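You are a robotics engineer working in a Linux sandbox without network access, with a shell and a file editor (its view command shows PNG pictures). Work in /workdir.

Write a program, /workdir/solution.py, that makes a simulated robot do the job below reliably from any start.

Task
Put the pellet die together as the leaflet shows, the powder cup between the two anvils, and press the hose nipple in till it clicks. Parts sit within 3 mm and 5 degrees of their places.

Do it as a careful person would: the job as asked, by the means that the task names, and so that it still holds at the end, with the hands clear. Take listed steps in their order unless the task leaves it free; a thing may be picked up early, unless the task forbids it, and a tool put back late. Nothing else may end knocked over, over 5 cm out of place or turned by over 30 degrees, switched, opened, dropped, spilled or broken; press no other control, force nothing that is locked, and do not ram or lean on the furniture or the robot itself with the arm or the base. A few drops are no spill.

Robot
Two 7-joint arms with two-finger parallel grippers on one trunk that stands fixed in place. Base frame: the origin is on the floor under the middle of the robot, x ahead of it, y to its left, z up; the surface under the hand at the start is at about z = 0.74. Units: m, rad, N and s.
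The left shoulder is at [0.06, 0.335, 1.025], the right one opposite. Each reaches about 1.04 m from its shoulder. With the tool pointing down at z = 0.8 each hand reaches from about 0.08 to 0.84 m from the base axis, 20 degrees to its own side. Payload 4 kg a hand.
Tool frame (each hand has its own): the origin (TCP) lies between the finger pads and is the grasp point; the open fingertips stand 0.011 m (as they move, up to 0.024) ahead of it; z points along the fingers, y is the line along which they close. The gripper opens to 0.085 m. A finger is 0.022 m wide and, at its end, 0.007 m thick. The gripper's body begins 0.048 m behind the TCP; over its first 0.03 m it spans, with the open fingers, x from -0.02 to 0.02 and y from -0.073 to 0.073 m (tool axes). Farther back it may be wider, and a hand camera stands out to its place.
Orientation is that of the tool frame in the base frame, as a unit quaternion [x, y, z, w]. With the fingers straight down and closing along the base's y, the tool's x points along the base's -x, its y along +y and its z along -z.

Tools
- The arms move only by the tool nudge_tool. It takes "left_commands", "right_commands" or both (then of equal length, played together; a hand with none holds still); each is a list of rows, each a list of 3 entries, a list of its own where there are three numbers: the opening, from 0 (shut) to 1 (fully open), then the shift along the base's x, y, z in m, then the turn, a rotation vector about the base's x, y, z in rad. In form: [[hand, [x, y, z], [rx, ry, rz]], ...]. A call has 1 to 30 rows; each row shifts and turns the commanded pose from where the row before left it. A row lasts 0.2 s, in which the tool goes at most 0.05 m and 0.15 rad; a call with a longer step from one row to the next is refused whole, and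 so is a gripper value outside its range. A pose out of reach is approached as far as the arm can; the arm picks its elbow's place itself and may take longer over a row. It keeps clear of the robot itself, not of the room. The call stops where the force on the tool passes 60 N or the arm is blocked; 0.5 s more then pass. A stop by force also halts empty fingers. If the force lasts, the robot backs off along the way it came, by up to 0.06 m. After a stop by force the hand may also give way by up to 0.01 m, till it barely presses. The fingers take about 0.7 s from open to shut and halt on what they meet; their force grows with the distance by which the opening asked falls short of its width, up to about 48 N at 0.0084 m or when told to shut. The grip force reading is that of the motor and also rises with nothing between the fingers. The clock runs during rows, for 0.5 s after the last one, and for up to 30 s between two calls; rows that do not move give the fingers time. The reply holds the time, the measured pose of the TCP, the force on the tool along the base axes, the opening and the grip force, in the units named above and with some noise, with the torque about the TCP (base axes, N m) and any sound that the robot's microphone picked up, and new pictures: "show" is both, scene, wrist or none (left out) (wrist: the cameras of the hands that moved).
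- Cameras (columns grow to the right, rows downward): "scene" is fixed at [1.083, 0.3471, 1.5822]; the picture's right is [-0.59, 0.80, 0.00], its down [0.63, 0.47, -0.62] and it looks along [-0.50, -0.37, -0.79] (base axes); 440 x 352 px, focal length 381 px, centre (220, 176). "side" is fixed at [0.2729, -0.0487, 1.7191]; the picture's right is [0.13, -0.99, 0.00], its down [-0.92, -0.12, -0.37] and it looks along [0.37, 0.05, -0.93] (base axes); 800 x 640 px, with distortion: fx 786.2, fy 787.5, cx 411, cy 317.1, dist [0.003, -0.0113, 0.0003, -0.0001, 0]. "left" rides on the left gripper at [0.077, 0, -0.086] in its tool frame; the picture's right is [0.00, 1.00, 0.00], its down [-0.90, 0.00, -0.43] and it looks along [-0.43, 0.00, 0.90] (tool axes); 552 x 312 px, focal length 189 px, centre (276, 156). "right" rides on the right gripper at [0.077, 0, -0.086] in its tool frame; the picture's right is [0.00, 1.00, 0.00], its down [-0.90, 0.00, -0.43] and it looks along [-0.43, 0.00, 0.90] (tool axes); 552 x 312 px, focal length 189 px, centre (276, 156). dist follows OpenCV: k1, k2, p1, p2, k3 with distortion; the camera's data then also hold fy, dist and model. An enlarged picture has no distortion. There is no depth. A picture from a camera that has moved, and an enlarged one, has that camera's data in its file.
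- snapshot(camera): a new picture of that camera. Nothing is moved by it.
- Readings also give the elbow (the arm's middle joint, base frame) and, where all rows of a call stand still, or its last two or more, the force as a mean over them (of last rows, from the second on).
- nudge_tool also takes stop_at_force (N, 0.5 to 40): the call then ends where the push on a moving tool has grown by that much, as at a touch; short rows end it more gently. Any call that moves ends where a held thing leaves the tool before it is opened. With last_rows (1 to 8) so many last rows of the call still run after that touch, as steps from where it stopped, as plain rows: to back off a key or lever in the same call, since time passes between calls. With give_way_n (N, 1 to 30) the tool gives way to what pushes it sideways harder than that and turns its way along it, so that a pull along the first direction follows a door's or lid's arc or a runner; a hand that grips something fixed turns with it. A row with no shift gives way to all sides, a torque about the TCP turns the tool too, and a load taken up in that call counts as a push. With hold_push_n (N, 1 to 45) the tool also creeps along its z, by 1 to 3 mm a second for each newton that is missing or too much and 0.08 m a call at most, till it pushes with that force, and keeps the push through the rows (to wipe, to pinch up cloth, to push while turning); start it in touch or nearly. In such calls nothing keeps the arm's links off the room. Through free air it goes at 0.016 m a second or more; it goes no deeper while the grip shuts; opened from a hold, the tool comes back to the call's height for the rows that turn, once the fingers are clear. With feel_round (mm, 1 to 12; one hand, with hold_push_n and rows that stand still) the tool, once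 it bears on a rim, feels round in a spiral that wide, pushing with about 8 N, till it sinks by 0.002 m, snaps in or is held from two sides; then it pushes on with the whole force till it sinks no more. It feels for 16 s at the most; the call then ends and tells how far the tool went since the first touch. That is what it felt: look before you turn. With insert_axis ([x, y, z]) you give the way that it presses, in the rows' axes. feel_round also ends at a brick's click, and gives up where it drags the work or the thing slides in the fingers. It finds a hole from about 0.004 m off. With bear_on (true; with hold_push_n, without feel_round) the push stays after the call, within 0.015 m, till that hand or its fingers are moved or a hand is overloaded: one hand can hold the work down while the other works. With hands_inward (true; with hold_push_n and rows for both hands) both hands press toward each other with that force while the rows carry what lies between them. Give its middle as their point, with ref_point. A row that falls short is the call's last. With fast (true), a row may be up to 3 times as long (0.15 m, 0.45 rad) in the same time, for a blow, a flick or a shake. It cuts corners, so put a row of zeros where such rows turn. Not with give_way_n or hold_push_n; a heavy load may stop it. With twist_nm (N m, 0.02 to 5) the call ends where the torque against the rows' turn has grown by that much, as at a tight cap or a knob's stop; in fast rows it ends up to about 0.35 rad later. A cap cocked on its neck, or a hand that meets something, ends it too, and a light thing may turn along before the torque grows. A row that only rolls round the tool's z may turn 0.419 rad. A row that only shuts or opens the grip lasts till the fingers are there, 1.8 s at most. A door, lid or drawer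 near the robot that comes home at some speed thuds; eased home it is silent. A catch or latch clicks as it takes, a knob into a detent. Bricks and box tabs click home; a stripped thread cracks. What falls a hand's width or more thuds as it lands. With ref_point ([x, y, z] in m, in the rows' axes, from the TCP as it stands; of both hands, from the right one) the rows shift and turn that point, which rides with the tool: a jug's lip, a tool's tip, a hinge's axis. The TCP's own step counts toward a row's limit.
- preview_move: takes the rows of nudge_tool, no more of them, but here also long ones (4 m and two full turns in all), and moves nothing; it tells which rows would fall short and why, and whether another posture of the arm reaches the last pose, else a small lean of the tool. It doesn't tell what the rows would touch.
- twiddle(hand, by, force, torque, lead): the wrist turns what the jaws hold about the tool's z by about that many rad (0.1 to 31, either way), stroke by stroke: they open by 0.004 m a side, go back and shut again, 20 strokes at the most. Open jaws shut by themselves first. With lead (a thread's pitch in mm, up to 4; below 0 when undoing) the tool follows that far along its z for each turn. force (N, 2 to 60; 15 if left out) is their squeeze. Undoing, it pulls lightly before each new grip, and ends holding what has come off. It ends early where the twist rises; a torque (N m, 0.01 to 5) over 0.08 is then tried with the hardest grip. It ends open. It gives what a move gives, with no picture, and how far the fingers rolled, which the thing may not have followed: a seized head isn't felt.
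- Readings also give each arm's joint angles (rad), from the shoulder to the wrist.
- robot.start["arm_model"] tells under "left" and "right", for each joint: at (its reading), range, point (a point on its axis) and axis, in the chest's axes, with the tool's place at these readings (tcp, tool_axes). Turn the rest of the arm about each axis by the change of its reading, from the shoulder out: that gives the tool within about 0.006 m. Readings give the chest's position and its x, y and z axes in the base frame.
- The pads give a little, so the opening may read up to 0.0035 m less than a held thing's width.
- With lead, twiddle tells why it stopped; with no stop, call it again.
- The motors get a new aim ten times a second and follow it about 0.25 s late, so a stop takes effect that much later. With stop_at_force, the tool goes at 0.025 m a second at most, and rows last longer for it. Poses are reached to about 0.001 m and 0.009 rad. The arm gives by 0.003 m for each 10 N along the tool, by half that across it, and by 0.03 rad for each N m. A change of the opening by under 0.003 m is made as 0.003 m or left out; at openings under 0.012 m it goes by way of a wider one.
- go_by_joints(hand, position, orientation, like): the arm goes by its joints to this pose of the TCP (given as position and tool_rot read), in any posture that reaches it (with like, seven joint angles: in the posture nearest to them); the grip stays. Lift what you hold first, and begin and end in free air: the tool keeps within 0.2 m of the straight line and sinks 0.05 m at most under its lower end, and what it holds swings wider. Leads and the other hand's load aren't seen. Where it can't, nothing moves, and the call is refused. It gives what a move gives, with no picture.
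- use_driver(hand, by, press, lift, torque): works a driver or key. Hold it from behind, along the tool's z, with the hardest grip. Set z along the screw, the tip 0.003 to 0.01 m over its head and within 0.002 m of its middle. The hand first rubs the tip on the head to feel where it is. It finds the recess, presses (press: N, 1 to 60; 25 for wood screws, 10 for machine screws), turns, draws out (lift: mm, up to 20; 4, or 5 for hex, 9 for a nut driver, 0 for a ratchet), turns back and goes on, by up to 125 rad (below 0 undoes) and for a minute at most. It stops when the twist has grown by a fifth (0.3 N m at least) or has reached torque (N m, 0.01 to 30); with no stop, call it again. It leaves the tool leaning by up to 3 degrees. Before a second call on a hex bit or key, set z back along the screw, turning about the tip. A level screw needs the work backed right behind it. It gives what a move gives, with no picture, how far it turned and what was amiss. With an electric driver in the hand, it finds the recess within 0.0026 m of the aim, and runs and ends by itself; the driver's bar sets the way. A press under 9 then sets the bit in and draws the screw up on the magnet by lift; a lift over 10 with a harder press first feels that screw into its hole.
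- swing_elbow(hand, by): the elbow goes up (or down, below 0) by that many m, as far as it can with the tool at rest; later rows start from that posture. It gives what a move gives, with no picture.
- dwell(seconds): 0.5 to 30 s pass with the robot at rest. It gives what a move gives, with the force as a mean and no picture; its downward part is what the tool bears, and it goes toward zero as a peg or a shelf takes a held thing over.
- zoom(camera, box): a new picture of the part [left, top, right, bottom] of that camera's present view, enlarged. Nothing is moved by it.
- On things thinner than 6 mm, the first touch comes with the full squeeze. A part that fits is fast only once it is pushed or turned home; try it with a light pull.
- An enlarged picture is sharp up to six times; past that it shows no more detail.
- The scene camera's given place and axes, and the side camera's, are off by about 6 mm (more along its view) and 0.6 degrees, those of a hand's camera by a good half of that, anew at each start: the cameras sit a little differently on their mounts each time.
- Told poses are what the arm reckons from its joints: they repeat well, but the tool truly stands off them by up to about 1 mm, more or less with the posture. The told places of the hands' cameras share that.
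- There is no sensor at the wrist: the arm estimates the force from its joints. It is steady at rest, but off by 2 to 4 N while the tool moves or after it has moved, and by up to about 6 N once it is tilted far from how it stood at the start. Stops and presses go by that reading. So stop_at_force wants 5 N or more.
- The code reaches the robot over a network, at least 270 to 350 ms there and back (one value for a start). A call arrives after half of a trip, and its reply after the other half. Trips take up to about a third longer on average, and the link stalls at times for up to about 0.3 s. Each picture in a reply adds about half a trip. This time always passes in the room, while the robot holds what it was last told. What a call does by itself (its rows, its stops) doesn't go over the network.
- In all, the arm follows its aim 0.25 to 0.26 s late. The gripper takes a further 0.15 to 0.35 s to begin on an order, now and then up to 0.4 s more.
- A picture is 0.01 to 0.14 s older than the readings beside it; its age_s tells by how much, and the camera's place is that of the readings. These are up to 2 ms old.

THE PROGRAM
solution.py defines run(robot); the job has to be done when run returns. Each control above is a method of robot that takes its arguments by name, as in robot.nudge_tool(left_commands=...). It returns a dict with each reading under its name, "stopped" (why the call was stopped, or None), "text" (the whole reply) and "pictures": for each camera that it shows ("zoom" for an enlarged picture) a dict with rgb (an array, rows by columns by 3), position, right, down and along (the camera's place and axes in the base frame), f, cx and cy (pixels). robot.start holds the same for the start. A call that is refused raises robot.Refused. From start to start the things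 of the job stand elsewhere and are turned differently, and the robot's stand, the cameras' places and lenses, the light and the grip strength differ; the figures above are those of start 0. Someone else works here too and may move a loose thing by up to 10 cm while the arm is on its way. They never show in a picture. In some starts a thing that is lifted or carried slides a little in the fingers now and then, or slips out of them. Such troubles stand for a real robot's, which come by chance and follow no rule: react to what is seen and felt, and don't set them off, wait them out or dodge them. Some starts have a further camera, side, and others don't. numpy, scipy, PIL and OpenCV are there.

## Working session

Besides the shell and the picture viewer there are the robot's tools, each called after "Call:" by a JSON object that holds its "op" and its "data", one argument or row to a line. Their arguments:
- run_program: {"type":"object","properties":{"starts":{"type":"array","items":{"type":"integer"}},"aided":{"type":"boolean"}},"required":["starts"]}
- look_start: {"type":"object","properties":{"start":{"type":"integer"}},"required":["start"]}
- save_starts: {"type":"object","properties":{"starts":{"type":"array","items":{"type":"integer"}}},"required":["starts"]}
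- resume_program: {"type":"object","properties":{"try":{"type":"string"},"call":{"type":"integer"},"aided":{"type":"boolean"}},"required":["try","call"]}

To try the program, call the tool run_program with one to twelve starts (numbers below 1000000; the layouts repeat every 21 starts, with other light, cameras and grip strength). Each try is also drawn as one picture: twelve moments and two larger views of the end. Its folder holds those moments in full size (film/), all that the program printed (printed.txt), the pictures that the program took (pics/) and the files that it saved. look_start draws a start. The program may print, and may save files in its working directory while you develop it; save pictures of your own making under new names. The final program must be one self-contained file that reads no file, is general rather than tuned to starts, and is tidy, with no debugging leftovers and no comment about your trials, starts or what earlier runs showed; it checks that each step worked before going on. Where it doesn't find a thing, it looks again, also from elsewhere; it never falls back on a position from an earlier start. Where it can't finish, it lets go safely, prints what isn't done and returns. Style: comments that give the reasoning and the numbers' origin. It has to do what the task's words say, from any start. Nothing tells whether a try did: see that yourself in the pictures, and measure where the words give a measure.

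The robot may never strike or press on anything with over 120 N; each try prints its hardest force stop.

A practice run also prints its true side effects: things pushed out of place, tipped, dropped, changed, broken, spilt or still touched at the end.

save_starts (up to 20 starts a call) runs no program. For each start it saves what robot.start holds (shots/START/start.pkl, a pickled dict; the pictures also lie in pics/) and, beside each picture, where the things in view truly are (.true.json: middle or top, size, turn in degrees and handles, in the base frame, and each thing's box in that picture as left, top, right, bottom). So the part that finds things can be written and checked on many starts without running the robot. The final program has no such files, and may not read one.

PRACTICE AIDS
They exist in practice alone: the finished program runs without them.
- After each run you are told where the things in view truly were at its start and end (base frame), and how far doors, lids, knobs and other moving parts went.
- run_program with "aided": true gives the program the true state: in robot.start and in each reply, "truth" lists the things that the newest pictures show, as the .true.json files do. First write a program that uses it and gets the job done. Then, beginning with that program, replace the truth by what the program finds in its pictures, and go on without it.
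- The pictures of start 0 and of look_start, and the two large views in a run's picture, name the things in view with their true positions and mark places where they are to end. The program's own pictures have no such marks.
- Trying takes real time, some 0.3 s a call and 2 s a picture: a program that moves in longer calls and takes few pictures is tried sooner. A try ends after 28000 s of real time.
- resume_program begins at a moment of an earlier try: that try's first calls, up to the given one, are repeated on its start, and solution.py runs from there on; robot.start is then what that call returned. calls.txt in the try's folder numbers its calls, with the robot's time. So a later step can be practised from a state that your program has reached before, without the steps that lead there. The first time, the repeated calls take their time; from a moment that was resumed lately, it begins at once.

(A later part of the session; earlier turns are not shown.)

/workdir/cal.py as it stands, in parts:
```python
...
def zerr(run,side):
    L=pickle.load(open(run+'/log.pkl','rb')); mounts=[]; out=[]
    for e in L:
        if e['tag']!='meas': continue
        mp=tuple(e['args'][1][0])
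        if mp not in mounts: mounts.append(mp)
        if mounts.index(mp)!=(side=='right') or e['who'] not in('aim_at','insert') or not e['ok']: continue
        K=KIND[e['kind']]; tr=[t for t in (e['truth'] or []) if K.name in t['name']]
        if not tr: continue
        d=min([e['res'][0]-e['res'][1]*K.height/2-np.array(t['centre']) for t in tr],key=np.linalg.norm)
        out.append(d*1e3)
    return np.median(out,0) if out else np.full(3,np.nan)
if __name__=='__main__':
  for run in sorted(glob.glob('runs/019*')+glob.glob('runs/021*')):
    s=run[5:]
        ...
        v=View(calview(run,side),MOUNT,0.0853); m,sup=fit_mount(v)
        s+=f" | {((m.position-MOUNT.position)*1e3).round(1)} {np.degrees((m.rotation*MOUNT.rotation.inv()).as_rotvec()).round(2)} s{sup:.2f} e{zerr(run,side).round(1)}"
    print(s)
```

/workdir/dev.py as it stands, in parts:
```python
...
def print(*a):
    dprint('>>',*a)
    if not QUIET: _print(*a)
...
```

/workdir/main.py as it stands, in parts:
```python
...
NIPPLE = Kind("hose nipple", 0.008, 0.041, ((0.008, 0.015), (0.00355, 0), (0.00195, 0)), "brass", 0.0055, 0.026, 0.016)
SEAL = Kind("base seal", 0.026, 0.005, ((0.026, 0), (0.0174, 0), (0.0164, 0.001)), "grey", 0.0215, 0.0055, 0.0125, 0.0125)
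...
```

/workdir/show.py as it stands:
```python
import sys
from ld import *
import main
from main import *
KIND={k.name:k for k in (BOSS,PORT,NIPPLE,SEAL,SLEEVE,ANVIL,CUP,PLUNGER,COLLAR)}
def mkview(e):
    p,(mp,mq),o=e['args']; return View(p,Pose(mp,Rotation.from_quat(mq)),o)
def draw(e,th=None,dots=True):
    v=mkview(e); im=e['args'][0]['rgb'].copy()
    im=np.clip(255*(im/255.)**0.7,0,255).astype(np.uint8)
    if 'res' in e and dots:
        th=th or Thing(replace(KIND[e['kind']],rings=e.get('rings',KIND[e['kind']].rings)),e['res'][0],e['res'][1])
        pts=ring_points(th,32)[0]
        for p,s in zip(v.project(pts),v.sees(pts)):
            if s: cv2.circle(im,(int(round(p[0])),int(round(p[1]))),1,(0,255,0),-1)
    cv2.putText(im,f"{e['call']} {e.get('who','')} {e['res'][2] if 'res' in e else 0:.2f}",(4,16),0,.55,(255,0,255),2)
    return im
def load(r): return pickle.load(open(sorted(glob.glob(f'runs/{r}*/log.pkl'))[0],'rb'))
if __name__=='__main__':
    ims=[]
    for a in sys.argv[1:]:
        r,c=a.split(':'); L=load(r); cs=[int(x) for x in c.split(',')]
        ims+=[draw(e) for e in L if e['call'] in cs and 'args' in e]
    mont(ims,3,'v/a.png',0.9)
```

View /workdir/v/a.png

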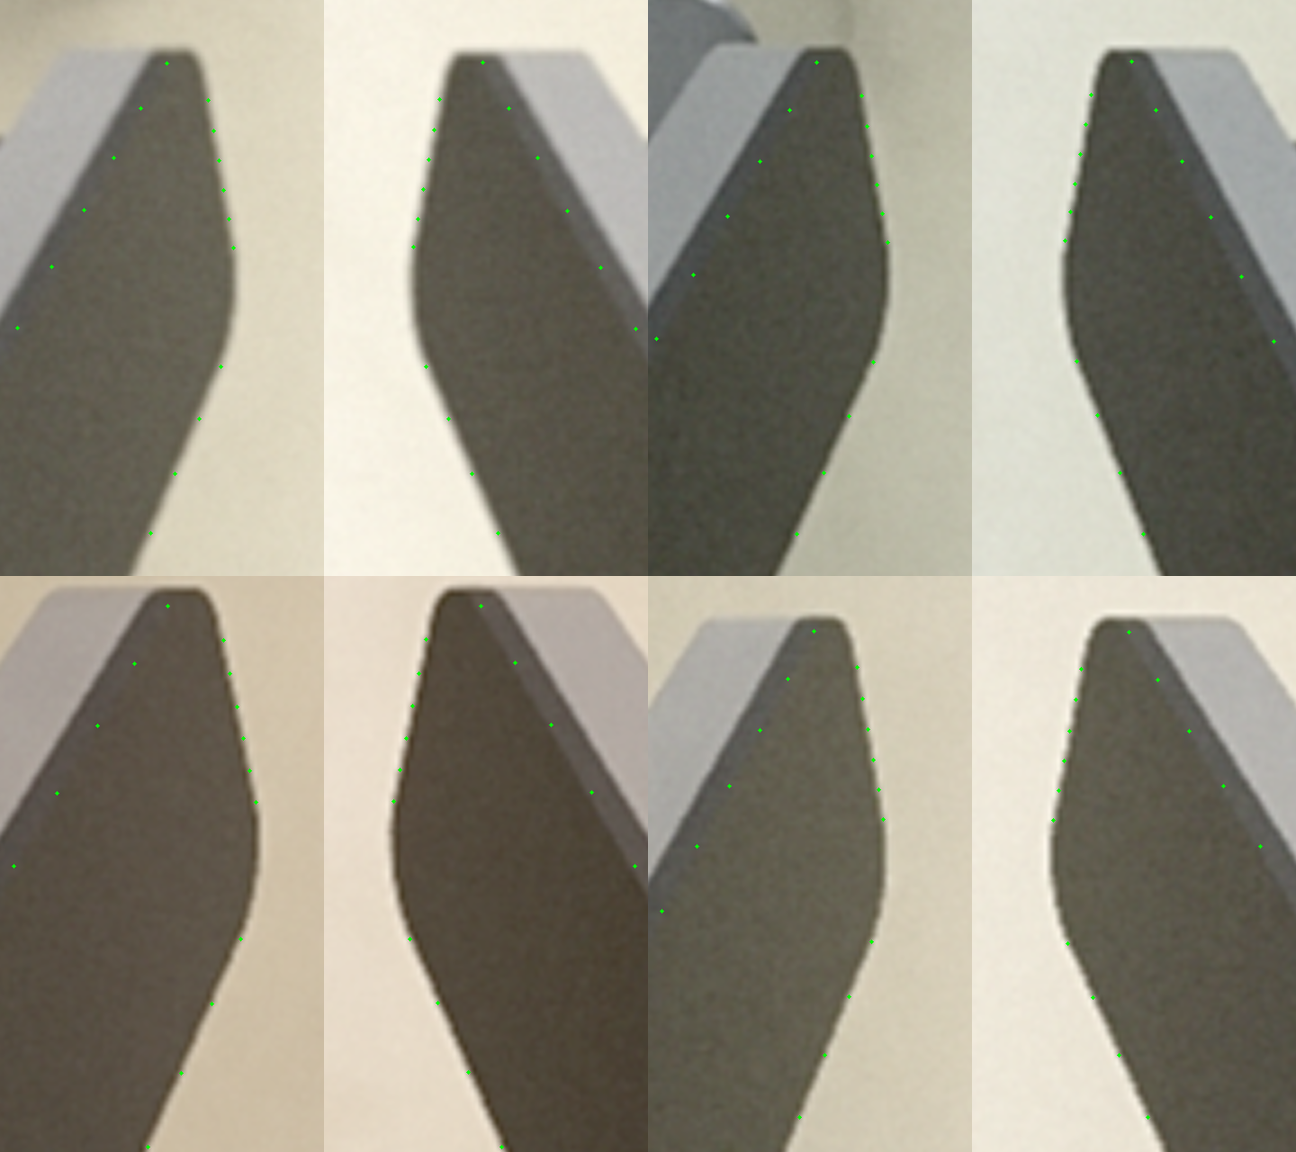

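```bash
cd /workdir && ./lg 021_start66 | sed -n '/^#180 /,/^#186 /p'; python - <<'EOF'
from cal import *
for run in sorted(glob.glob('runs/019*')+glob.glob('runs/021*')):
    L=pickle.load(open(run+'/log.pkl','rb')); mounts=[]; D={0:[],1:[]}
    for e in L:
        if e['tag']!='meas' or not e['ok'] or e['res'][2]<.8: continue
        mp=tuple(e['args'][1][0])
        if mp not in mounts: mounts.append(mp)
        K=KIND[e['kind']]; tr=[t for t in (e['truth'] or []) if K.name in t['name']]
        if not tr or K in(NIPPLE,SEAL): continue
        d=min([e['res'][0]-e['res'][1]*K.height/2-np.array(t['centre']) for t in tr],key=np.linalg.norm)
        if np.linalg.norm(d)<.008: D[mounts.index(mp)].append((np.linalg.norm(e['args'][0]['position']-e['res'][0])*1e3,d[2]*1e3))
    s=f"{run[5:]:12}"
    for k in D:
        a=np.array(D[k]).reshape(-1,2); s+=' |'
        for lo,hi in((0,135),(135,200),(200,600)):
            m=(a[:,0]>lo)&(a[:,0]<hi); s+=f" {np.median(a[m,1]):5.1f}" if m.any() else '     -'
    print(s)
EOF
```

```text
#180 MEAS aim_at cup ok sup 1.00 top [ 0.6595 -0.226   0.7563] d [-0.8  0.  -2.7] lean 1.7 err [-0.5 -0.2 -1.7] tt 0
#181 t315.8 r n6 ask44.0  [0.6592 -0.2253 0.7897] F [1.0 0.7 1.1] o 0.044 g 0.1 
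#182 MEAS aim_at cup ok sup 0.99 top [ 0.6594 -0.2261  0.7556] d [-0.  -0.1 -0.7] lean 0.1 err [-0.6 -0.1 -2.4] tt 0
#183 t318.4 r n6 ask44.0 {'saf': 8} [0.6581 -0.2266 0.7745] F [1.8 -0.2 0.7] o 0.044 g 0.1 
#184 t319.8 r n1 ask28.5  [0.6582 -0.2266 0.7747] F [2.0 1.2 1.3] o 0.0318 g 19.6 
#185 t321.3 r n3 ask28.5  [0.6581 -0.2261 0.798] F [0.6 0.1 0.6] o 0.0318 g 19.5 
#186 MEAS check_hold cup ok sup 0.98 top [ 0.6594 -0.2263  0.7778] d [ 0.2 -0.2  2.2] lean 0.1 err [-0.6 -0.3 -3.2] tt 0
019_start4   |     -  -0.9  -0.7 |     -     -  -0.9
019_start47  |   0.5  -0.1  -0.2 |  -0.6  -0.3  -0.2
019_start54  |   0.2  -0.2  -0.0 |   0.5   0.4   0.3
019_start55  |   0.2   0.2   0.1 |  -0.0  -0.2  -0.3
019_start56  |     -   0.0   0.3 |     -     -   1.2
019_start57  |   0.4   0.3   0.4 |  -1.0  -0.7  -0.1
019_start58  |   1.5   1.2   1.2 |   0.1  -0.4  -0.7
019_start59  |  -0.2  -0.2  -0.2 |  -0.6  -0.6  -0.7
019_start60  |   0.6   0.3   0.4 |  -0.7  -0.2   0.5
019_start61  |  -0.2  -0.1   0.6 |  -0.6  -0.6  -0.6
019_start62  |     -   0.2   0.6 |     -     -   0.6
019_start63  |     -  -0.3   1.3 |     -     -  -0.2
021_start4   |   0.0  -0.5  -0.7 |  -0.1  -0.3  -0.9
021_start64  |  -0.1  -0.2   0.3 |  -0.4  -0.5  -0.4
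021_start65  |     -     -  -0.1 |     -     -  -3.9
021_start66  |   0.3   0.2   0.3 |  -2.9  -2.6  -1.8
021_start67  |   0.4   0.0   2.0 |   0.1   0.1  -0.2
021_start68  |   0.5   0.1  -0.0 |  -0.6  -0.3   0.9
021_start69  |   0.6   0.0  -0.0 |   0.3   0.3   0.2
021_start70  |   0.0  -0.1  -0.4 |  -0.5  -0.3  -0.5
021_start71  |   0.3  -0.1   0.8 |  -0.2  -0.2  -0.2
021_start72  |  -0.3  -0.4  -0.8 |  -0.3  -0.2   0.3
021_start73  |   0.3  -0.0   0.0 |  -1.1  -0.1   0.6
021_start74  |   0.3  -0.1   0.4 |  -0.2  -0.2   0.3
```

```bash
cd /workdir && wc -l main.py dev.py && sed -n 1,420p main.py
```

```text
  815 main.py
   79 dev.py
  894 total
import re
from dataclasses import dataclass, replace

import cv2
import numpy as np
from scipy.spatial.transform import Rotation

UP = np.array([0.0, 0.0, 1.0])
STILL = [0.0, 0.0, 0.0]
TABLE = 0.74
BOARD = 0.006
FULL_OPENING = 0.085
WRIST = 0.3095


@dataclass(frozen=True)
class Kind:
    name: str
    radius: float
    height: float
    rings: tuple
    colour: str
    face: float
    depth: float = 0.0
    squeeze: float = 0.0
    wall: float = 0.0

    @property
    def width(self):
        return self.wall or 2 * self.radius


BOSS = Kind("die base", 0.016, 0.036, ((0.01455, 0), (0.016, 0.0015)), "grey", 0.008)
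PORT = Kind("hose port", 0.01, 0.022, ((0.01, 0), (0.00525, 0)), "blue", 0.0078)
NIPPLE = Kind("hose nipple", 0.008, 0.041, ((0.008, 0.015), (0.00355, 0), (0.00195, 0)), "brass", 0.0055, 0.026, 0.016)
SEAL = Kind("base seal", 0.026, 0.005, ((0.026, 0), (0.0174, 0), (0.0164, 0.001)), "grey", 0.0215, 0.0055, 0.0125, 0.0125)
SLEEVE = Kind("die sleeve", 0.026, 0.058, ((0.026, 0), (0.01785, 0), (0.01625, 0.0016)), "grey", 0.022, 0.025, 0.012)
ANVIL = Kind("die anvil", 0.016, 0.014, ((0.016, 0.001), (0.015, 0)), "grey", 0.008, 0.0072, 0.006)
CUP = Kind("powder cup", 0.016, 0.012, ((0.016, 0), (0.0151, 0)), "red", 0.008, 0.0064, 0.0035)
PLUNGER = Kind("die plunger", 0.016, 0.05, ((0.016, 0.0012), (0.0148, 0)), "grey", 0.008, 0.025, 0.012)
COLLAR = Kind("sealing collar", 0.023, 0.01, ((0.023, 0), (0.01735, 0), (0.0163, 0.001)), "red", 0.02, 0.0075, 0.005)


@dataclass(frozen=True)
class Place:
    kind: Kind
    level: float
    guide: "Place" = None


ON_BOSS, ON_PORT = Place(BOSS, 0.014), Place(PORT, 0.0)
NIPPLE_STEP = Place(NIPPLE, 0.031, ON_PORT)
SLEEVE_STEP = Place(SLEEVE, 0.063, ON_BOSS)
PLUNGER_STEP = Place(PLUNGER, 0.104, SLEEVE_STEP)
STEPS = [NIPPLE_STEP, Place(SEAL, 0.005, ON_BOSS), SLEEVE_STEP,
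         Place(ANVIL, 0.028, SLEEVE_STEP), Place(CUP, 0.040, SLEEVE_STEP), Place(ANVIL, 0.054, SLEEVE_STEP),
         PLUNGER_STEP, Place(COLLAR, 0.073, PLUNGER_STEP)]
PORT_OFFSET = 0.051
PRESSES = {NIPPLE: ((18, 24, 30, 36, 42), (36, 42, 45)), SEAL: ((15, 25), (25, 35), (35, 42))}


@dataclass(eq=False)
class Thing:
    kind: Kind
    top: np.ndarray
    axis: np.ndarray
    support: float = 0.0

    @property
    def foot(self):
        return self.top - self.axis * self.kind.height

    @property
    def lean(self):
        return np.degrees(np.arccos(min(self.axis[2], 1.0)))

    def raised(self, height):
        return replace(self, top=self.top + height * UP)


@dataclass(frozen=True)
class Pose:
    position: np.ndarray
    rotation: Rotation

    def apply(self, points):
        return self.position + self.rotation.apply(points)

    def inverse(self):
        back = self.rotation.inv()
        return Pose(-back.apply(self.position), back)

    def carry(self, thing):
        return replace(thing, top=self.apply(thing.top), axis=self.rotation.apply(thing.axis))

    def shifted(self, shift):
        return Pose(self.position + shift, self.rotation)

    def toward(self, other, share):
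        turn = (other.rotation * self.rotation.inv()).as_rotvec()
        return Pose(self.position + share * (other.position - self.position),
                    Rotation.from_rotvec(share * turn) * self.rotation)

    @property
    def forward(self):
        return unit(self.rotation.apply([1.0, 0, 0]) * [1, 1, 0])


class Trouble(Exception):
    pass


def unit(vector):
    vector = np.asarray(vector, float)
    return vector / np.linalg.norm(vector, axis=-1, keepdims=True)


def apart(a, b):
    return np.linalg.norm(a[..., :2] - b[..., :2], axis=-1)


def swing(a, b):
    cross = np.cross(a, b)
    sine = np.linalg.norm(cross)
    return Rotation.from_rotvec(cross * np.arctan2(sine, a @ b) / max(sine, 1e-12))


def attitude(heading, tilt):
    return Rotation.from_euler("ZYX", [heading, -tilt, np.pi])


def fingertip(opening):
    return 0.011 + np.sqrt(0.0575 ** 2 - (opening / 2 - 0.0057) ** 2) - 0.044


def circle(count):
    angle = np.arange(count) * 2 * np.pi / count
    return np.stack([np.cos(angle), np.sin(angle), 0 * angle], 1)


# ---------------------------------------------------------------- pictures

REACH = (4, 3, 3, 2, 2)
PITCH = np.radians(25.48)
MOUNT = Pose(np.array([0.0768, 0, -0.0862]), Rotation.from_matrix(
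    np.array([[0, 1, 0], [-np.cos(PITCH), 0, -np.sin(PITCH)], [-np.sin(PITCH), 0, np.cos(PITCH)]]).T))


class View:
    def __init__(self, picture, mount, opening):
        told = Rotation.from_matrix(np.array([picture["right"], picture["down"], picture["along"]]).T)
        rotation = told * MOUNT.rotation.inv()
        self.tool = Pose(picture["position"] - rotation.apply(MOUNT.position), rotation)
        self.set_mount(mount)
        self.opening = opening
        self.f = picture["f"]
        self.centre = np.array([picture["cx"], picture["cy"]]) - 0.5
        self.image = cv2.GaussianBlur(picture["rgb"].astype(np.float32), (0, 0), 0.8)
        self.size = np.array(self.image.shape[1::-1])

    def set_mount(self, mount):
        self.position = self.tool.apply(mount.position)
        self.axes = (self.tool.rotation * mount.rotation).as_matrix()

    def project(self, points):
        local = (points - self.position) @ self.axes
        return local[..., :2] / np.maximum(local[..., 2:], 1e-3) * self.f + self.centre

    def pixel(self, point):
        return (point - self.position) @ self.axes[:, 2] / self.f

    def sample(self, pixels):
        grid = pixels.reshape(-1, pixels.shape[-2], 2).astype(np.float32)
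        colours = cv2.remap(self.image, grid, None, cv2.INTER_LINEAR, borderMode=cv2.BORDER_REPLICATE)
        return colours.reshape(pixels.shape[:-1] + (3,))

    def sees(self, points):
        pixels = self.project(points)
        seen = np.all((pixels > 2) & (pixels < self.size - 3), axis=-1)
        turn = self.tool.rotation.as_matrix()
        eye = (self.position - self.tool.position) @ turn
        ray = (points - self.position) @ turn + 1e-9
        half, tip = self.opening / 2, fingertip(self.opening)
        boxes = [([-0.04, -0.075, -0.15], [0.022, 0.075, -0.048])]
        for side in (-1, 1):
            boxes.append(([-0.012, side * (half - 0.001), -0.05], [0.012, side * (half + 0.009), tip + 0.001]))
            boxes.append(([-0.015, side * (half + 0.002), -0.05], [0.015, side * (half + 0.025), tip - 0.02]))
        for corner, opposite in boxes:
            a, b = (corner - eye) / ray, (opposite - eye) / ray
            enter, leave = np.minimum(a, b).max(-1), np.maximum(a, b).min(-1)
            seen &= ~((enter < leave) & (enter < 1) & (leave > 0))
        return seen

    def outline(self, points, tangents):
        pixels = self.project(points)
        along = unit(self.project(points + 1e-4 * tangents) - pixels)
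        return pixels, along[:, ::-1] * [1, -1]

    def edges(self, pixels, normals, reach):
        steps = np.arange(-reach - 1, reach + 1.01, 0.5)
        colours = self.sample(pixels[:, None] + steps[:, None] * normals[:, None])
        slope = np.linalg.norm(colours[:, 2:] - colours[:, :-2], axis=2)
        before, middle, after = slope[:, :-2], slope[:, 1:-1], slope[:, 2:]
        steps = steps[2:-2]
        peak = (middle >= before) & (middle >= after)
        best = np.argmax(peak * np.sqrt(middle) * np.exp(-(steps / reach) ** 2), axis=1)
        a, b, c = (part[np.arange(len(best)), best] for part in (before, middle, after))
        vertex = np.clip(0.25 * (a - c) / np.minimum(a - 2 * b + c, -1e-3), -0.25, 0.25)
        return steps[best] + vertex, b * peak.any(1)


def fit_outline(view, outline, start, spread, expected=None):
    x, spread = np.array(start, float), np.array(spread)
    expected = start if expected is None else expected
    for reach in REACH:
        pixels, normals = outline(x)
        offset, strength = view.edges(pixels, normals, reach)
        jacobian = np.stack([((outline(x + d)[0] - pixels) * normals).sum(1) / 1e-5
                             for d in np.eye(len(x)) * 1e-5], 1)
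        step = np.zeros(len(x))
        for _ in range(5):
            weight = np.minimum(strength / 10, 1) / (1 + ((offset - jacobian @ step) * 5 / reach) ** 2)
            step = np.linalg.solve(jacobian.T @ (jacobian * weight[:, None]) + np.diag(spread ** -2),
                                   jacobian.T @ (weight * offset) + (expected - x) / spread ** 2)
        x += step
    return x, (np.abs(offset - jacobian @ step) < 0.8) & (strength > 3)


def fit_mount(view):
    share = np.linspace(0, 1, 24)[:, None]
    points, tangents = [], []
    for y in (-view.opening / 2, view.opening / 2):
        for a, b in np.array([[[-0.006, y, 0.011], [0.005, y, 0.011]], [[-0.011, y, 0.006], [-0.011, y, -0.016]]]):
            points.append(a + share * (b - a))
            tangents.append(0 * share + unit(b - a))
    points, tangents = np.vstack(points), np.vstack(tangents)
    shifts = np.mgrid[-10:11, -10:11, -13:14].reshape(3, -1).T * 1e-3
    outward = np.sign(points[:, 1:2]) * [0, 0.0008, 0]
    turn = view.tool.rotation.as_matrix().T
    gap, pad = (view.sample(view.project(view.tool.position + (points + side * outward - shifts[:, None]) @ turn))
                for side in (-1, 1))
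    start = np.r_[shifts[(gap - pad).mean((1, 2)).argmax()], STILL]

    def mount(x):
        return Pose(MOUNT.position + x[:3], Rotation.from_rotvec(x[3:]) * MOUNT.rotation)

    def outline(x):
        view.set_mount(mount(x))
        return view.outline(view.tool.apply(points), view.tool.rotation.apply(tangents))

    x, on_edge = fit_outline(view, outline, start, [0.004] * 6, np.zeros(6))
    return mount(x), on_edge.mean()


def ring_points(thing, count):
    out = swing(UP, thing.axis).apply(circle(count))
    points = np.vstack([thing.top - depth * thing.axis + radius * out for radius, depth in thing.kind.rings])
    return points, np.tile(np.cross(thing.axis, out), (len(thing.kind.rings), 1))


def rough_fits(view, guess, sideways, deep):
    points, tangents = ring_points(guess, 40)
    seen = view.sees(points)
    if seen.mean() < 0.3:
        return []
    pixels, normals = view.outline(points[seen], tangents[seen])
    middle, size = view.project(guess.top), view.pixel(guess.top)
    distance = np.linalg.norm(guess.top - view.position)
    stride = max(0.0004 / size, 1.0)
    steps = np.arange(-round(sideways / size / stride), round(sideways / size / stride) + 1) * stride
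    shifts = np.stack(np.meshgrid(steps, steps), -1).reshape(-1, 1, 2)
    trials = []
    for further in np.arange(-round(deep / 0.002), round(deep / 0.002) + 1) * 0.002:
        moved = middle + (pixels - middle) * distance / (distance + further) + shifts
        across = view.sample(moved + 0.8 * stride * normals) - view.sample(moved - 0.8 * stride * normals)
        score = ((across ** 2).sum(2) ** 0.25).mean(1)
        ray = guess.top + view.axes[:, :2] @ shifts[score.argmax(), 0] * size - view.position
        trials.append((score.max(), replace(guess, top=view.position + ray * (1 + further / distance))))
    return [thing for _, thing in sorted(trials, key=lambda trial: -trial[0])]


def fine_fit(view, start, lean):
    frame = swing(UP, start.axis)
    seen = view.sees(ring_points(start, 96)[0])
    if seen.mean() < 0.3:
        return replace(start, support=0.0)

    def thing(x):
        return replace(start, top=x[:3], axis=frame.apply(unit([x[3], x[4], 1])))

    def outline(x):
        return view.outline(*(part[seen] for part in ring_points(thing(x), 96)))

    x, on_edge = fit_outline(view, outline, np.r_[start.top, 0, 0], [0.005] * 3 + [lean] * 2)
    return replace(thing(x), support=on_edge.mean())


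def colour_fits(view, thing):
    kind = thing.kind
    face = thing.top - kind.rings[0][1] * thing.axis + kind.face * swing(UP, thing.axis).apply(circle(24))
    red, green, blue = colour = np.median(view.sample(view.project(face)[None])[0], axis=0)
    shares = {"red": red - green, "brass": green - blue, "blue": blue - red, "grey": 0.18 * (colour.max() + 30)}
    return max(shares, key=shares.get) == kind.colour


def measure(view, guess, sideways=0.005, deep=0.01, lean=0.1):
    fits = [fine_fit(view, start, lean) for start in [guess] + rough_fits(view, guess, sideways, deep)[:6]]
    if lean > 0.05 and max(fit.support for fit in fits) < 0.75:
        for slope in np.vstack([0.13 * circle(6), 0.26 * circle(10)]):
            leaning = replace(guess, axis=swing(UP, guess.axis).apply(unit(UP + slope)))
            fits += [fine_fit(view, start, lean) for start in rough_fits(view, leaning, sideways, deep)[:1]]
    best = max(fits, key=lambda fit: fit.support)
    return best if best.support > 0.55 else None


def candidates(view, kind, level):
    depth = kind.rings[0][1]
    ray = view.axes @ np.r_[view.size / 2 - view.centre, view.f]
    middle = view.position + ray * (level - depth - view.position[2]) / ray[2]
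    plane = middle + np.mgrid[-0.24:0.3:0.001, -0.35:0.35:0.001, :1][..., 0].transpose(1, 2, 0)
    along_x, along_y = np.gradient(view.sample(view.project(plane)), axis=(0, 1))
    grain = ((along_x + 1j * along_y) ** 2).sum(2)
    grain /= np.abs(grain) + 4
    u, v = np.mgrid[-30:31, -30:31]
    pattern = sum(np.exp(2j * np.arctan2(v, u) - (np.hypot(u, v) - 1000 * radius) ** 2)
                  for radius, below in kind.rings if abs(below - depth) < 0.003)
    pattern /= np.abs(pattern).sum()
    score = cv2.filter2D(grain.real, -1, pattern.real) + cv2.filter2D(grain.imag, -1, pattern.imag)
    peaks = (score == cv2.dilate(score, np.ones((15, 15)))) & (score > 0.45)
    things = [Thing(kind, point + depth * UP, UP) for point in plane[peaks][np.argsort(-score[peaks])]]
    return [thing for thing in things if view.sees(thing.top[None])[0] and colour_fits(view, thing)]


# ---------------------------------------------------------------- hands

POSTURE = [-0.25, 0.4, -0.7, 1.55, 0.5, 0.95, -0.6]


def hand_points(opening):
    tip, half = fingertip(opening), opening / 2
    points = []
    for back, thick, wide in ((0, 0.007, 0.011), (0.012, 0.008, 0.011), (0.022, 0.013, 0.012), (0.035, 0.018, 0.014),
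                              (0.05, 0.03, 0.019), (0.07, 0.036, 0.02), (0.09, 0.036, 0.02)):
        points += [[x, side * (half + y), tip - back] for side in (-1, 1)
                   for x in (-wide, 0, wide) for y in (0, thick / 2, thick)]
    points += [MOUNT.position + [x, y, 0.012] for x in (-0.02, 0.02) for y in (-0.02, 0.02)]
    return np.array(points)


class Hand:
    def __init__(self, robot, side, sounds):
        self.robot, self.side, self.sounds = robot, side, sounds
        self.sign = 1 if side == "left" else -1
        self.model = robot.start["arm_model"][side]
        self.shoulder = (np.array(robot.start["chest position"])
                         + np.array(self.model["point"][1]) @ np.array(robot.start["chest axes"]))
        self.mount = MOUNT
        self.held = self.origin = None
        self.heading, self.tilt = 0.0, np.radians(25)
        self.read(robot.start)
        self.aim = self.pose
        self.asked = FULL_OPENING

    def read(self, reply):
        self.pose = Pose(np.array(reply[f"{self.side}_position"]), Rotation.from_quat(reply[f"{self.side}_tool_rot"]))
        self.opening = reply[f"{self.side}_opening"]

    def send(self, steps, **options):
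        rows = [[float(np.clip(self.asked / FULL_OPENING, 0, 1)), list(shift), list(turn)] for shift, turn in steps]
        reply = self.robot.nudge_tool(**{f"{self.side}_commands": rows}, **options)
        self.read(reply)
        self.sounds += re.findall(r"\w+", " ".join(re.findall(r"heard:(.*)", reply["text"])))
        return reply["stopped"]

    def move(self, *poses, stride=0.03, **options):
        steps, last = [], self.aim
        for pose in poses:
            shift = pose.position - last.position
            turn = (pose.rotation * last.rotation.inv()).as_rotvec()
            count = int(max(np.linalg.norm(shift) / stride, np.linalg.norm(turn) / 0.13)) + 1
            steps += [(shift / count, turn / count)] * count
            last = pose
        stopped = any(self.send(steps[first:first + 30], **options) for first in range(0, len(steps), 30))
        miss = np.linalg.norm(self.pose.position - last.position)
        arrived = not stopped and miss < 0.003
        self.aim = last.toward(self.pose, 0.4) if arrived else self.pose
        return arrived

    def settle(self, pose):
        for _ in range(3):
            if apart(self.pose.position, pose.position) > 0.0004:
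                self.move(pose)

    def lower(self, pose, force=7):
        self.move(pose, stride=0.003, stop_at_force=force)
        return self.pose.position[2] - pose.position[2]

    def rise(self, height):
        goal = self.pose.shifted(height * UP)
        if not any(self.move(goal, stride=0.01) for _ in range(3)):
            raise Trouble(f"the {self.side} hand cannot get up")

    def push(self, force, **options):
        self.send([(STILL, STILL)] * 10, hold_push_n=force, insert_axis=[0, 0, -1], **options)
        self.aim = self.pose

    def grip(self, opening):
        self.asked = opening
        self.send([(STILL, STILL)])

    def take_posture(self, pose):
        self.read(self.robot.go_by_joints(hand=self.side, position=pose.position.tolist(),
                                          orientation=pose.rotation.as_quat().tolist(), like=POSTURE))
        self.aim = self.pose

    def bearing(self, thing):
        return np.arctan2(*(thing.top - self.shoulder)[1::-1])

    def stretch(self, pose):
        return np.linalg.norm(pose.apply([0, 0, -WRIST]) - self.shoulder)
```

```bash
cd /workdir && sed -n 420,900p main.py
```

```text
        return np.linalg.norm(pose.apply([0, 0, -WRIST]) - self.shoulder)

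    def zoom(self, middle, times):
        half = np.array([276, 156]) / times
        middle = np.clip(middle, half, [552, 312] - half)
        box = np.clip(np.r_[middle - half, middle + half], 0, [552, 312, 552, 312])
        picture = self.robot.zoom(camera=self.side, box=box.tolist())["pictures"]["zoom"]
        return View(picture, self.mount, self.opening)

    def look(self, thing, margin=0.01):
        local = self.mount.inverse().apply(self.pose.inverse().apply(thing.top - 0.5 * thing.kind.rings[0][1] * UP))
        f = self.robot.start["pictures"][self.side]["f"]
        times = np.clip(156 * local[2] / f / (thing.kind.radius + margin), 1, 6)
        return self.zoom(np.array([276, 156]) + f * local[:2] / local[2], times)

    def measure(self, guess, **ranges):
        return measure(self.look(guess), guess, **ranges)

    def calibrate(self):
        self.mount, support = fit_mount(self.zoom([276, 212], 2.5))
        return support > 0.7

    def check_hold(self):
        kind = self.held.kind
        view = self.look(self.pose.carry(self.held))
        seen = measure(view, view.tool.carry(self.held))
        if self.opening < (0.003 if kind.wall else kind.width - 0.0016):
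            self.held = None
            raise Trouble(f"the {kind.name} has left the fingers")
        if seen:
            self.held = view.tool.inverse().carry(seen)

    def let_go(self):
        self.grip(self.held.kind.width + 0.008)
        self.held = None

    def outline(self):
        points = hand_points(min(self.opening, self.asked))
        if self.held:
            rim = swing(UP, self.held.axis).apply(circle(8)) * self.held.kind.radius
            points = np.vstack([points, self.held.foot + rim])
        return points


def grasp_pose(thing, heading, tilt):
    kind, frame = thing.kind, swing(UP, thing.axis)
    rotation = frame * attitude(heading, tilt)
    offset = [0.008 if kind.wall else 0.005, kind.width / 2 - kind.radius, kind.depth]
    corner = thing.top - (frame * Rotation.from_euler("z", heading)).apply(offset)
    return Pose(corner - rotation.apply([-0.011, 0, fingertip(kind.width)]), rotation)


def best_heading(hand, thing, tilt, others, room):
    bearing = hand.bearing(thing)
    points = hand_points(thing.kind.width + room)
    options = []
    for off in np.radians(np.arange(-70, 71, 7)):
        pose = grasp_pose(thing, bearing + off, tilt)
        placed = pose.apply(points)
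        clear = min([np.maximum(apart(placed, other.top) - other.kind.radius, placed[:, 2] - other.top[2]).min()
                     for other in others], default=1)
        stretch = max(hand.stretch(pose), hand.stretch(pose.shifted((0.88 - pose.position[2]) * UP)))
        cost = off ** 2 + 2 * (max(0.008 - clear, 0) / 0.004) ** 2 + (max(stretch - 0.70, 0) / 0.01) ** 2
        options.append((cost, bearing + off))
    return min(options)


# ---------------------------------------------------------------- the job

FAR, NEAR = 25, 8
STATIONS = [(0.25, FAR), (-0.2, FAR), (0.22, NEAR), (-0.22, NEAR), (0.05, FAR), (0.42, FAR), (-0.38, FAR), (-0.02, NEAR),
            (0.42, NEAR), (-0.42, NEAR)]


def station(y, tilt):
    rotation = attitude(0, np.radians(tilt))
    return Pose(np.array([0.465, y, 1.34]) + rotation.apply([0, 0, WRIST]), rotation)


class Job:
    def __init__(self, robot):
        self.sounds = []
        self.hands = [Hand(robot, "left", self.sounds), Hand(robot, "right", self.sounds)]
        self.hand = self.hands[0]
        self.loose = []
        self.done = []
        self.centre = self.port = None

    def seat(self, place):
        return Thing(place.kind, (self.port if place.kind in (PORT, NIPPLE) else self.centre) + place.level * UP, UP)

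    @property
    def clicked(self):
        return [sound for sound in self.sounds if sound in ("snap", "click", "pop")][-1:] in (["snap"], ["click"])

    # ---- getting about

    def headroom(self, pose):
        tallest = max([TABLE + BOARD + SLEEVE.height] + [self.seat(step).top[2] for step in self.done if self.centre is not None])
        return max(tallest + 0.014 - pose.apply(self.hand.outline())[:, 2].min(), 0.0)

    def travel(self, goal):
        start = self.hand.aim
        height = max(pose.position[2] + self.headroom(pose) for pose in (start, goal))
        way = [pose.shifted((height - pose.position[2]) * UP) for pose in (start, goal)] + [goal]
        if not self.headroom(start):
            way = way[1:]
        if not self.hand.move(*way) and not (apart(self.hand.pose.position, goal.position) < 0.01 and self.hand.move(goal)):
            raise Trouble(f"the {self.hand.side} hand was held up on its way")

    def park(self):
        rest = Pose(np.array([0.56, 0.4 * self.hand.sign, 0.98]), attitude(0, np.radians(16)))
        if apart(self.hand.pose.position, rest.position) > 0.02:
            self.travel(rest)

    def use(self, hand):
        if hand is not self.hand:
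            self.park()
            self.hand = hand

    def look_over(self, thing):
        hand = self.hand
        rotation = attitude(hand.heading, hand.tilt)
        pose = Pose(thing.top + 0.15 * UP - rotation.apply(hand.mount.position), rotation)
        if hand.held:
            gap = (thing.top - pose.apply(hand.held.foot)) @ pose.forward - thing.kind.radius - hand.held.kind.radius
            pose = pose.shifted(min(gap - 0.008, 0) * pose.forward)
        pose = pose.shifted(max(thing.top[2] + 0.014 - pose.apply(hand.outline())[:, 2].min(), 0) * UP)
        self.travel(pose.shifted(self.headroom(pose) * UP))

    # ---- finding things

    def view_from(self, y, tilt):
        if not self.hand.held:
            self.use(self.hands[y < 0])
            self.hand.asked = FULL_OPENING
        self.travel(station(y, tilt))
        return self.hand.zoom([276, 101], 1.53)

    def search(self, view, kind, lowest, highest, known=()):
        tries = 0
        for guess in candidates(view, kind, min(lowest + 0.012, (lowest + highest) / 2)):
            ray = unit(guess.top - view.position)
            if any(np.linalg.norm(np.cross(other.top - view.position, ray)) < other.kind.radius for other in known):
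                continue
            if abs(guess.top[1] - view.position[1]) > 0.3 or (tries := tries + 1) > 6:
                continue
            seen = self.hand.measure(guess, deep=0.018)
            if seen and seen.support > 0.65 and lowest < seen.top[2] < highest:
                yield seen

    def spot_die(self, view):
        beside = NIPPLE_STEP if self.done else ON_PORT
        middle = next((step for step in (PLUNGER_STEP, SLEEVE_STEP) if step in self.done), ON_BOSS)

        def search(place):
            level = TABLE + PORT.height + place.level
            return self.search(view, place.kind, level - 0.008, level + 0.008)

        for port in search(beside):
            for centre in search(middle):
                if abs(apart(port.top, centre.top) - PORT_OFFSET) < 0.005:
                    self.port, self.centre = (np.r_[thing.top[:2], TABLE + PORT.height] for thing in (port, centre))
                    return True
        return False

    def find_die(self):
        for y, tilt in (0.08, FAR), (0.02, NEAR), (0.18, FAR):
            if self.spot_die(self.view_from(y * self.hand.sign, tilt)):
                return
        raise Trouble("the die base is not to be seen")

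    def survey(self, needed):
        wanted = [step.kind for step in STEPS if step not in self.done]

        def missing(kind):
            return wanted.count(kind) - sum(thing.kind is kind for thing in self.loose)

        self.loose = []
        for number, where in enumerate(STATIONS):
            if number >= 2 and not missing(needed):
                break
            view = self.view_from(*where)
            if self.centre is None and not self.spot_die(view):
                self.find_die()
                view = self.view_from(*where)
            for kind in (SLEEVE, SEAL, COLLAR, CUP, NIPPLE, PLUNGER, ANVIL):
                if missing(kind):
                    known = self.loose + [self.seat(place) for place in [ON_BOSS] + self.done]
                    lowest = TABLE + kind.height - 0.006
                    for thing in self.search(view, kind, lowest, lowest + 0.034, known):
                        self.loose.append(thing)
                        if not missing(kind):
                            break
        if missing(needed):
            raise Trouble(f"the {needed.name} is not to be seen")

    # ---- the steps

    def beside_seat(self, step):
        return self.loose + ([self.seat(NIPPLE_STEP)] if self.done else [self.seat(ON_BOSS)])

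    def release_seat(self, step):
        seat = self.seat(step)
        mouth = self.seat(step.guide).top[2]
        if step.kind in (SEAL, ANVIL, CUP):
            return seat.raised(mouth + step.kind.depth - seat.top[2])
        return seat

    def plan(self, thing, step):
        others = [other for other in self.loose if other is not thing]
        others += [self.seat(place) for place in [ON_BOSS] + self.done]
        along = unit(self.port - self.centre)
        plate = replace(PORT, radius=0.05)
        others += [Thing(plate, self.centre + reach * along, UP) for reach in (-0.02, 0.01, 0.04)]
        options = []
        for hand in self.hands:
            for tilt in np.radians(np.arange(16, 45, 4)):
                pick, heading = best_heading(hand, thing, tilt, others, 0.012)
                place, _ = best_heading(hand, self.release_seat(step), tilt, self.beside_seat(step), 0.008)
                options.append((pick + place + 6 * tilt, hand, heading, tilt))
        _, hand, heading, tilt = min(options, key=lambda option: option[0])
        self.use(hand)
        hand.heading, hand.tilt = heading, tilt

    def pick(self, step):
        kind = step.kind
        if not any(thing.kind is kind for thing in self.loose):
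            self.survey(kind)
        thing = next(thing for thing in self.loose if thing.kind is kind)
        self.plan(thing, step)
        hand = self.hand
        hand.asked = kind.width + 0.012
        loose, self.loose = self.loose, []
        loose.remove(thing)

        def aim_at(guess):
            seen = hand.measure(guess, sideways=0.006, deep=0.012)
            if not seen:
                raise Trouble(f"the {kind.name} is no longer where it was")
            seen.axis = seen.axis if seen.lean > 3 else UP
            return seen, grasp_pose(seen, hand.heading, hand.tilt)

        self.look_over(thing)
        thing, grasp = aim_at(thing)
        self.travel(grasp.shifted((kind.depth + 0.008) * thing.axis))
        thing, grasp = aim_at(thing)
        if hand.lower(grasp, force=8) > kind.depth / 2:
            raise Trouble(f"the fingers met something beside the {kind.name}")
        hand.grip(max(kind.width - kind.squeeze, 0))
        hand.held, hand.origin = hand.pose.inverse().carry(thing), hand.pose
        hand.move(hand.aim.shifted(0.022 * UP), stride=0.008)
        hand.check_hold()
        self.loose = loose

    def placing_pose(self, seat):
        hand = self.hand
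        rotation = attitude(hand.heading, hand.tilt)
        rotation = swing(rotation.apply(hand.held.axis), UP) * rotation
        return Pose(seat.top - rotation.apply(hand.held.top), rotation)

    def face_die(self, step):
        hand = self.hand
        _, hand.heading = best_heading(hand, self.release_seat(step), hand.tilt, self.beside_seat(step), 0.008)

    def insert(self, step):
        hand, kind = self.hand, step.kind
        guide = self.seat(step.guide)
        self.face_die(step)
        self.look_over(guide)
        hand.check_hold()
        seen = hand.measure(guide, sideways=0.006, deep=0.006, lean=0.01)
        if not seen:
            self.find_die()
            raise Trouble("the die base has been moved")
        self.centre, self.port = self.centre + seen.top - guide.top, self.port + seen.top - guide.top
        seat = self.release_seat(step)
        entry = seen.top[2] - seat.foot[2]
        above = seat.raised(entry + 0.004)
        self.travel(self.placing_pose(above))
        hand.check_hold()
        hand.settle(self.placing_pose(above))
        self.peek()

        def short():
            return hand.pose.carry(hand.held).top[2] - seat.top[2]

        if kind is SEAL:
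            hand.lower(self.placing_pose(seat.raised(0.0005)))
        else:
            caught = 0.006 if kind is NIPPLE else 0.0032
            hand.lower(self.placing_pose(seat.raised(-0.006)))
            if short() > 0.0025:
                hand.lower(hand.pose.shifted(-(short() + 0.006) * UP))
            if entry - short() < caught:
                hand.push(8, feel_round=3)
                if entry - short() < caught:
                    raise Trouble(f"the {kind.name} does not go in")
        self.peek()
        hand.let_go()
        self.peek()
        hand.rise(entry + 0.025)

    def square_up(self, seen):
        self.use(self.hands[int(seen.top[1] < 0)])
        hand, options = self.hand, []
        for tilt in np.radians(np.arange(0, 25, 2)):
            for off in np.radians(np.arange(-80, 81, 10)):
                heading = hand.bearing(seen) + off
                pose = Pose(seen.top + 0.04 * UP, attitude(heading, tilt))
                cost = tilt + abs(seen.axis @ pose.forward) + 0.02 * off ** 2 + 50 * max(hand.stretch(pose) - 0.715, 0)
                options.append((cost, heading, tilt))
        _, hand.heading, hand.tilt = min(options)

    def press(self, step, seen, forces):
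        self.square_up(seen)
        hand, kind = self.hand, step.kind
        hand.asked = 0.039 if kind in (SEAL, SLEEVE, COLLAR) else 0.0
        rotation = attitude(hand.heading, hand.tilt)
        self.look_over(seen)
        seen = hand.measure(seen, deep=0.004) or seen
        pose = Pose(seen.top - rotation.apply([0, 0, fingertip(hand.asked)]), rotation)
        above = pose.shifted((max(self.seat(step.guide).top[2] - seen.top[2], 0) + 0.009) * UP)
        self.travel(above)
        hand.settle(above)
        hand.lower(pose.shifted(-0.005 * UP), force=6)
        for force in forces:
            if kind is not NIPPLE or not self.clicked:
                hand.push(force, give_way_n=3)
        hand.rise(0.04)

    def inspect(self, step):
        hand, kind, seat, guide = self.hand, step.kind, self.seat(step), self.seat(step.guide)
        if kind in (SEAL, COLLAR):
            seat.kind = replace(kind, rings=kind.rings[:1])
        perched = seat.raised(guide.top[2] - seat.foot[2])
        hand.asked = 0.05
        self.look_over(seat.raised(max(guide.top[2] - seat.top[2], 0)))
        seen = hand.measure(seat, deep=0.006)
        self.peek()
        if seen and abs(seen.top[2] - seat.top[2]) < 0.006 and seen.support > 0.7:
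            return seen
        if kind in (ANVIL, CUP, PLUNGER):
            below = self.seat(ON_BOSS if self.done[-1].kind is SLEEVE else self.done[-1])
            floor = hand.measure(below, deep=0.004, lean=0.01)
            if floor and abs(floor.top[2] - below.top[2]) < 0.004 and floor.support > 0.7:
                return None
        self.look_over(perched)
        seen = hand.measure(perched.raised(-0.006), sideways=0.012, deep=0.01)
        return seen if seen and seen.support > 0.7 and seen.top[2] > seat.top[2] else None

    def confirm(self, step):
        kind, seat = step.kind, self.seat(step)
        for forces in PRESSES.get(kind, ((8,), (15,))) + ((),):
            seen = self.inspect(step)
            if not seen:
                return False
            entered = seen.foot[2] < self.seat(step.guide).top[2] - 0.001
            if apart(seen.top, seat.top) > (0.006 if entered else 0.002):
                self.loose.insert(0, replace(seen, kind=kind))
                return False
            high = seen.top[2] - seat.top[2]
            if high < (0.002 if forces and kind is not NIPPLE else 0.003) and self.clicked:
                return True
            if forces:
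                self.press(step, seen, forces)
        raise Trouble(f"the {kind.name} does not go home")

    def fit(self, step):
        for attempt in range(7):
            try:
                if not self.hand.held:
                    if attempt and self.confirm(step):
                        self.done.append(step)
                        return
                    self.pick(step)
                self.insert(step)
            except Trouble as trouble:
                print(f"Trying again: {trouble}.")
        raise Trouble(f"the {step.kind.name} could not be fitted")

    def peek(self):
        pass

    def run(self):
        for hand, where in zip(self.hands, STATIONS):
            hand.take_posture(station(*where))
            if not hand.calibrate():
                print("NOT CALIBRATED")
        for step in STEPS:
            self.fit(step)
        self.park()


def run(robot):
    Job(robot).run()
```

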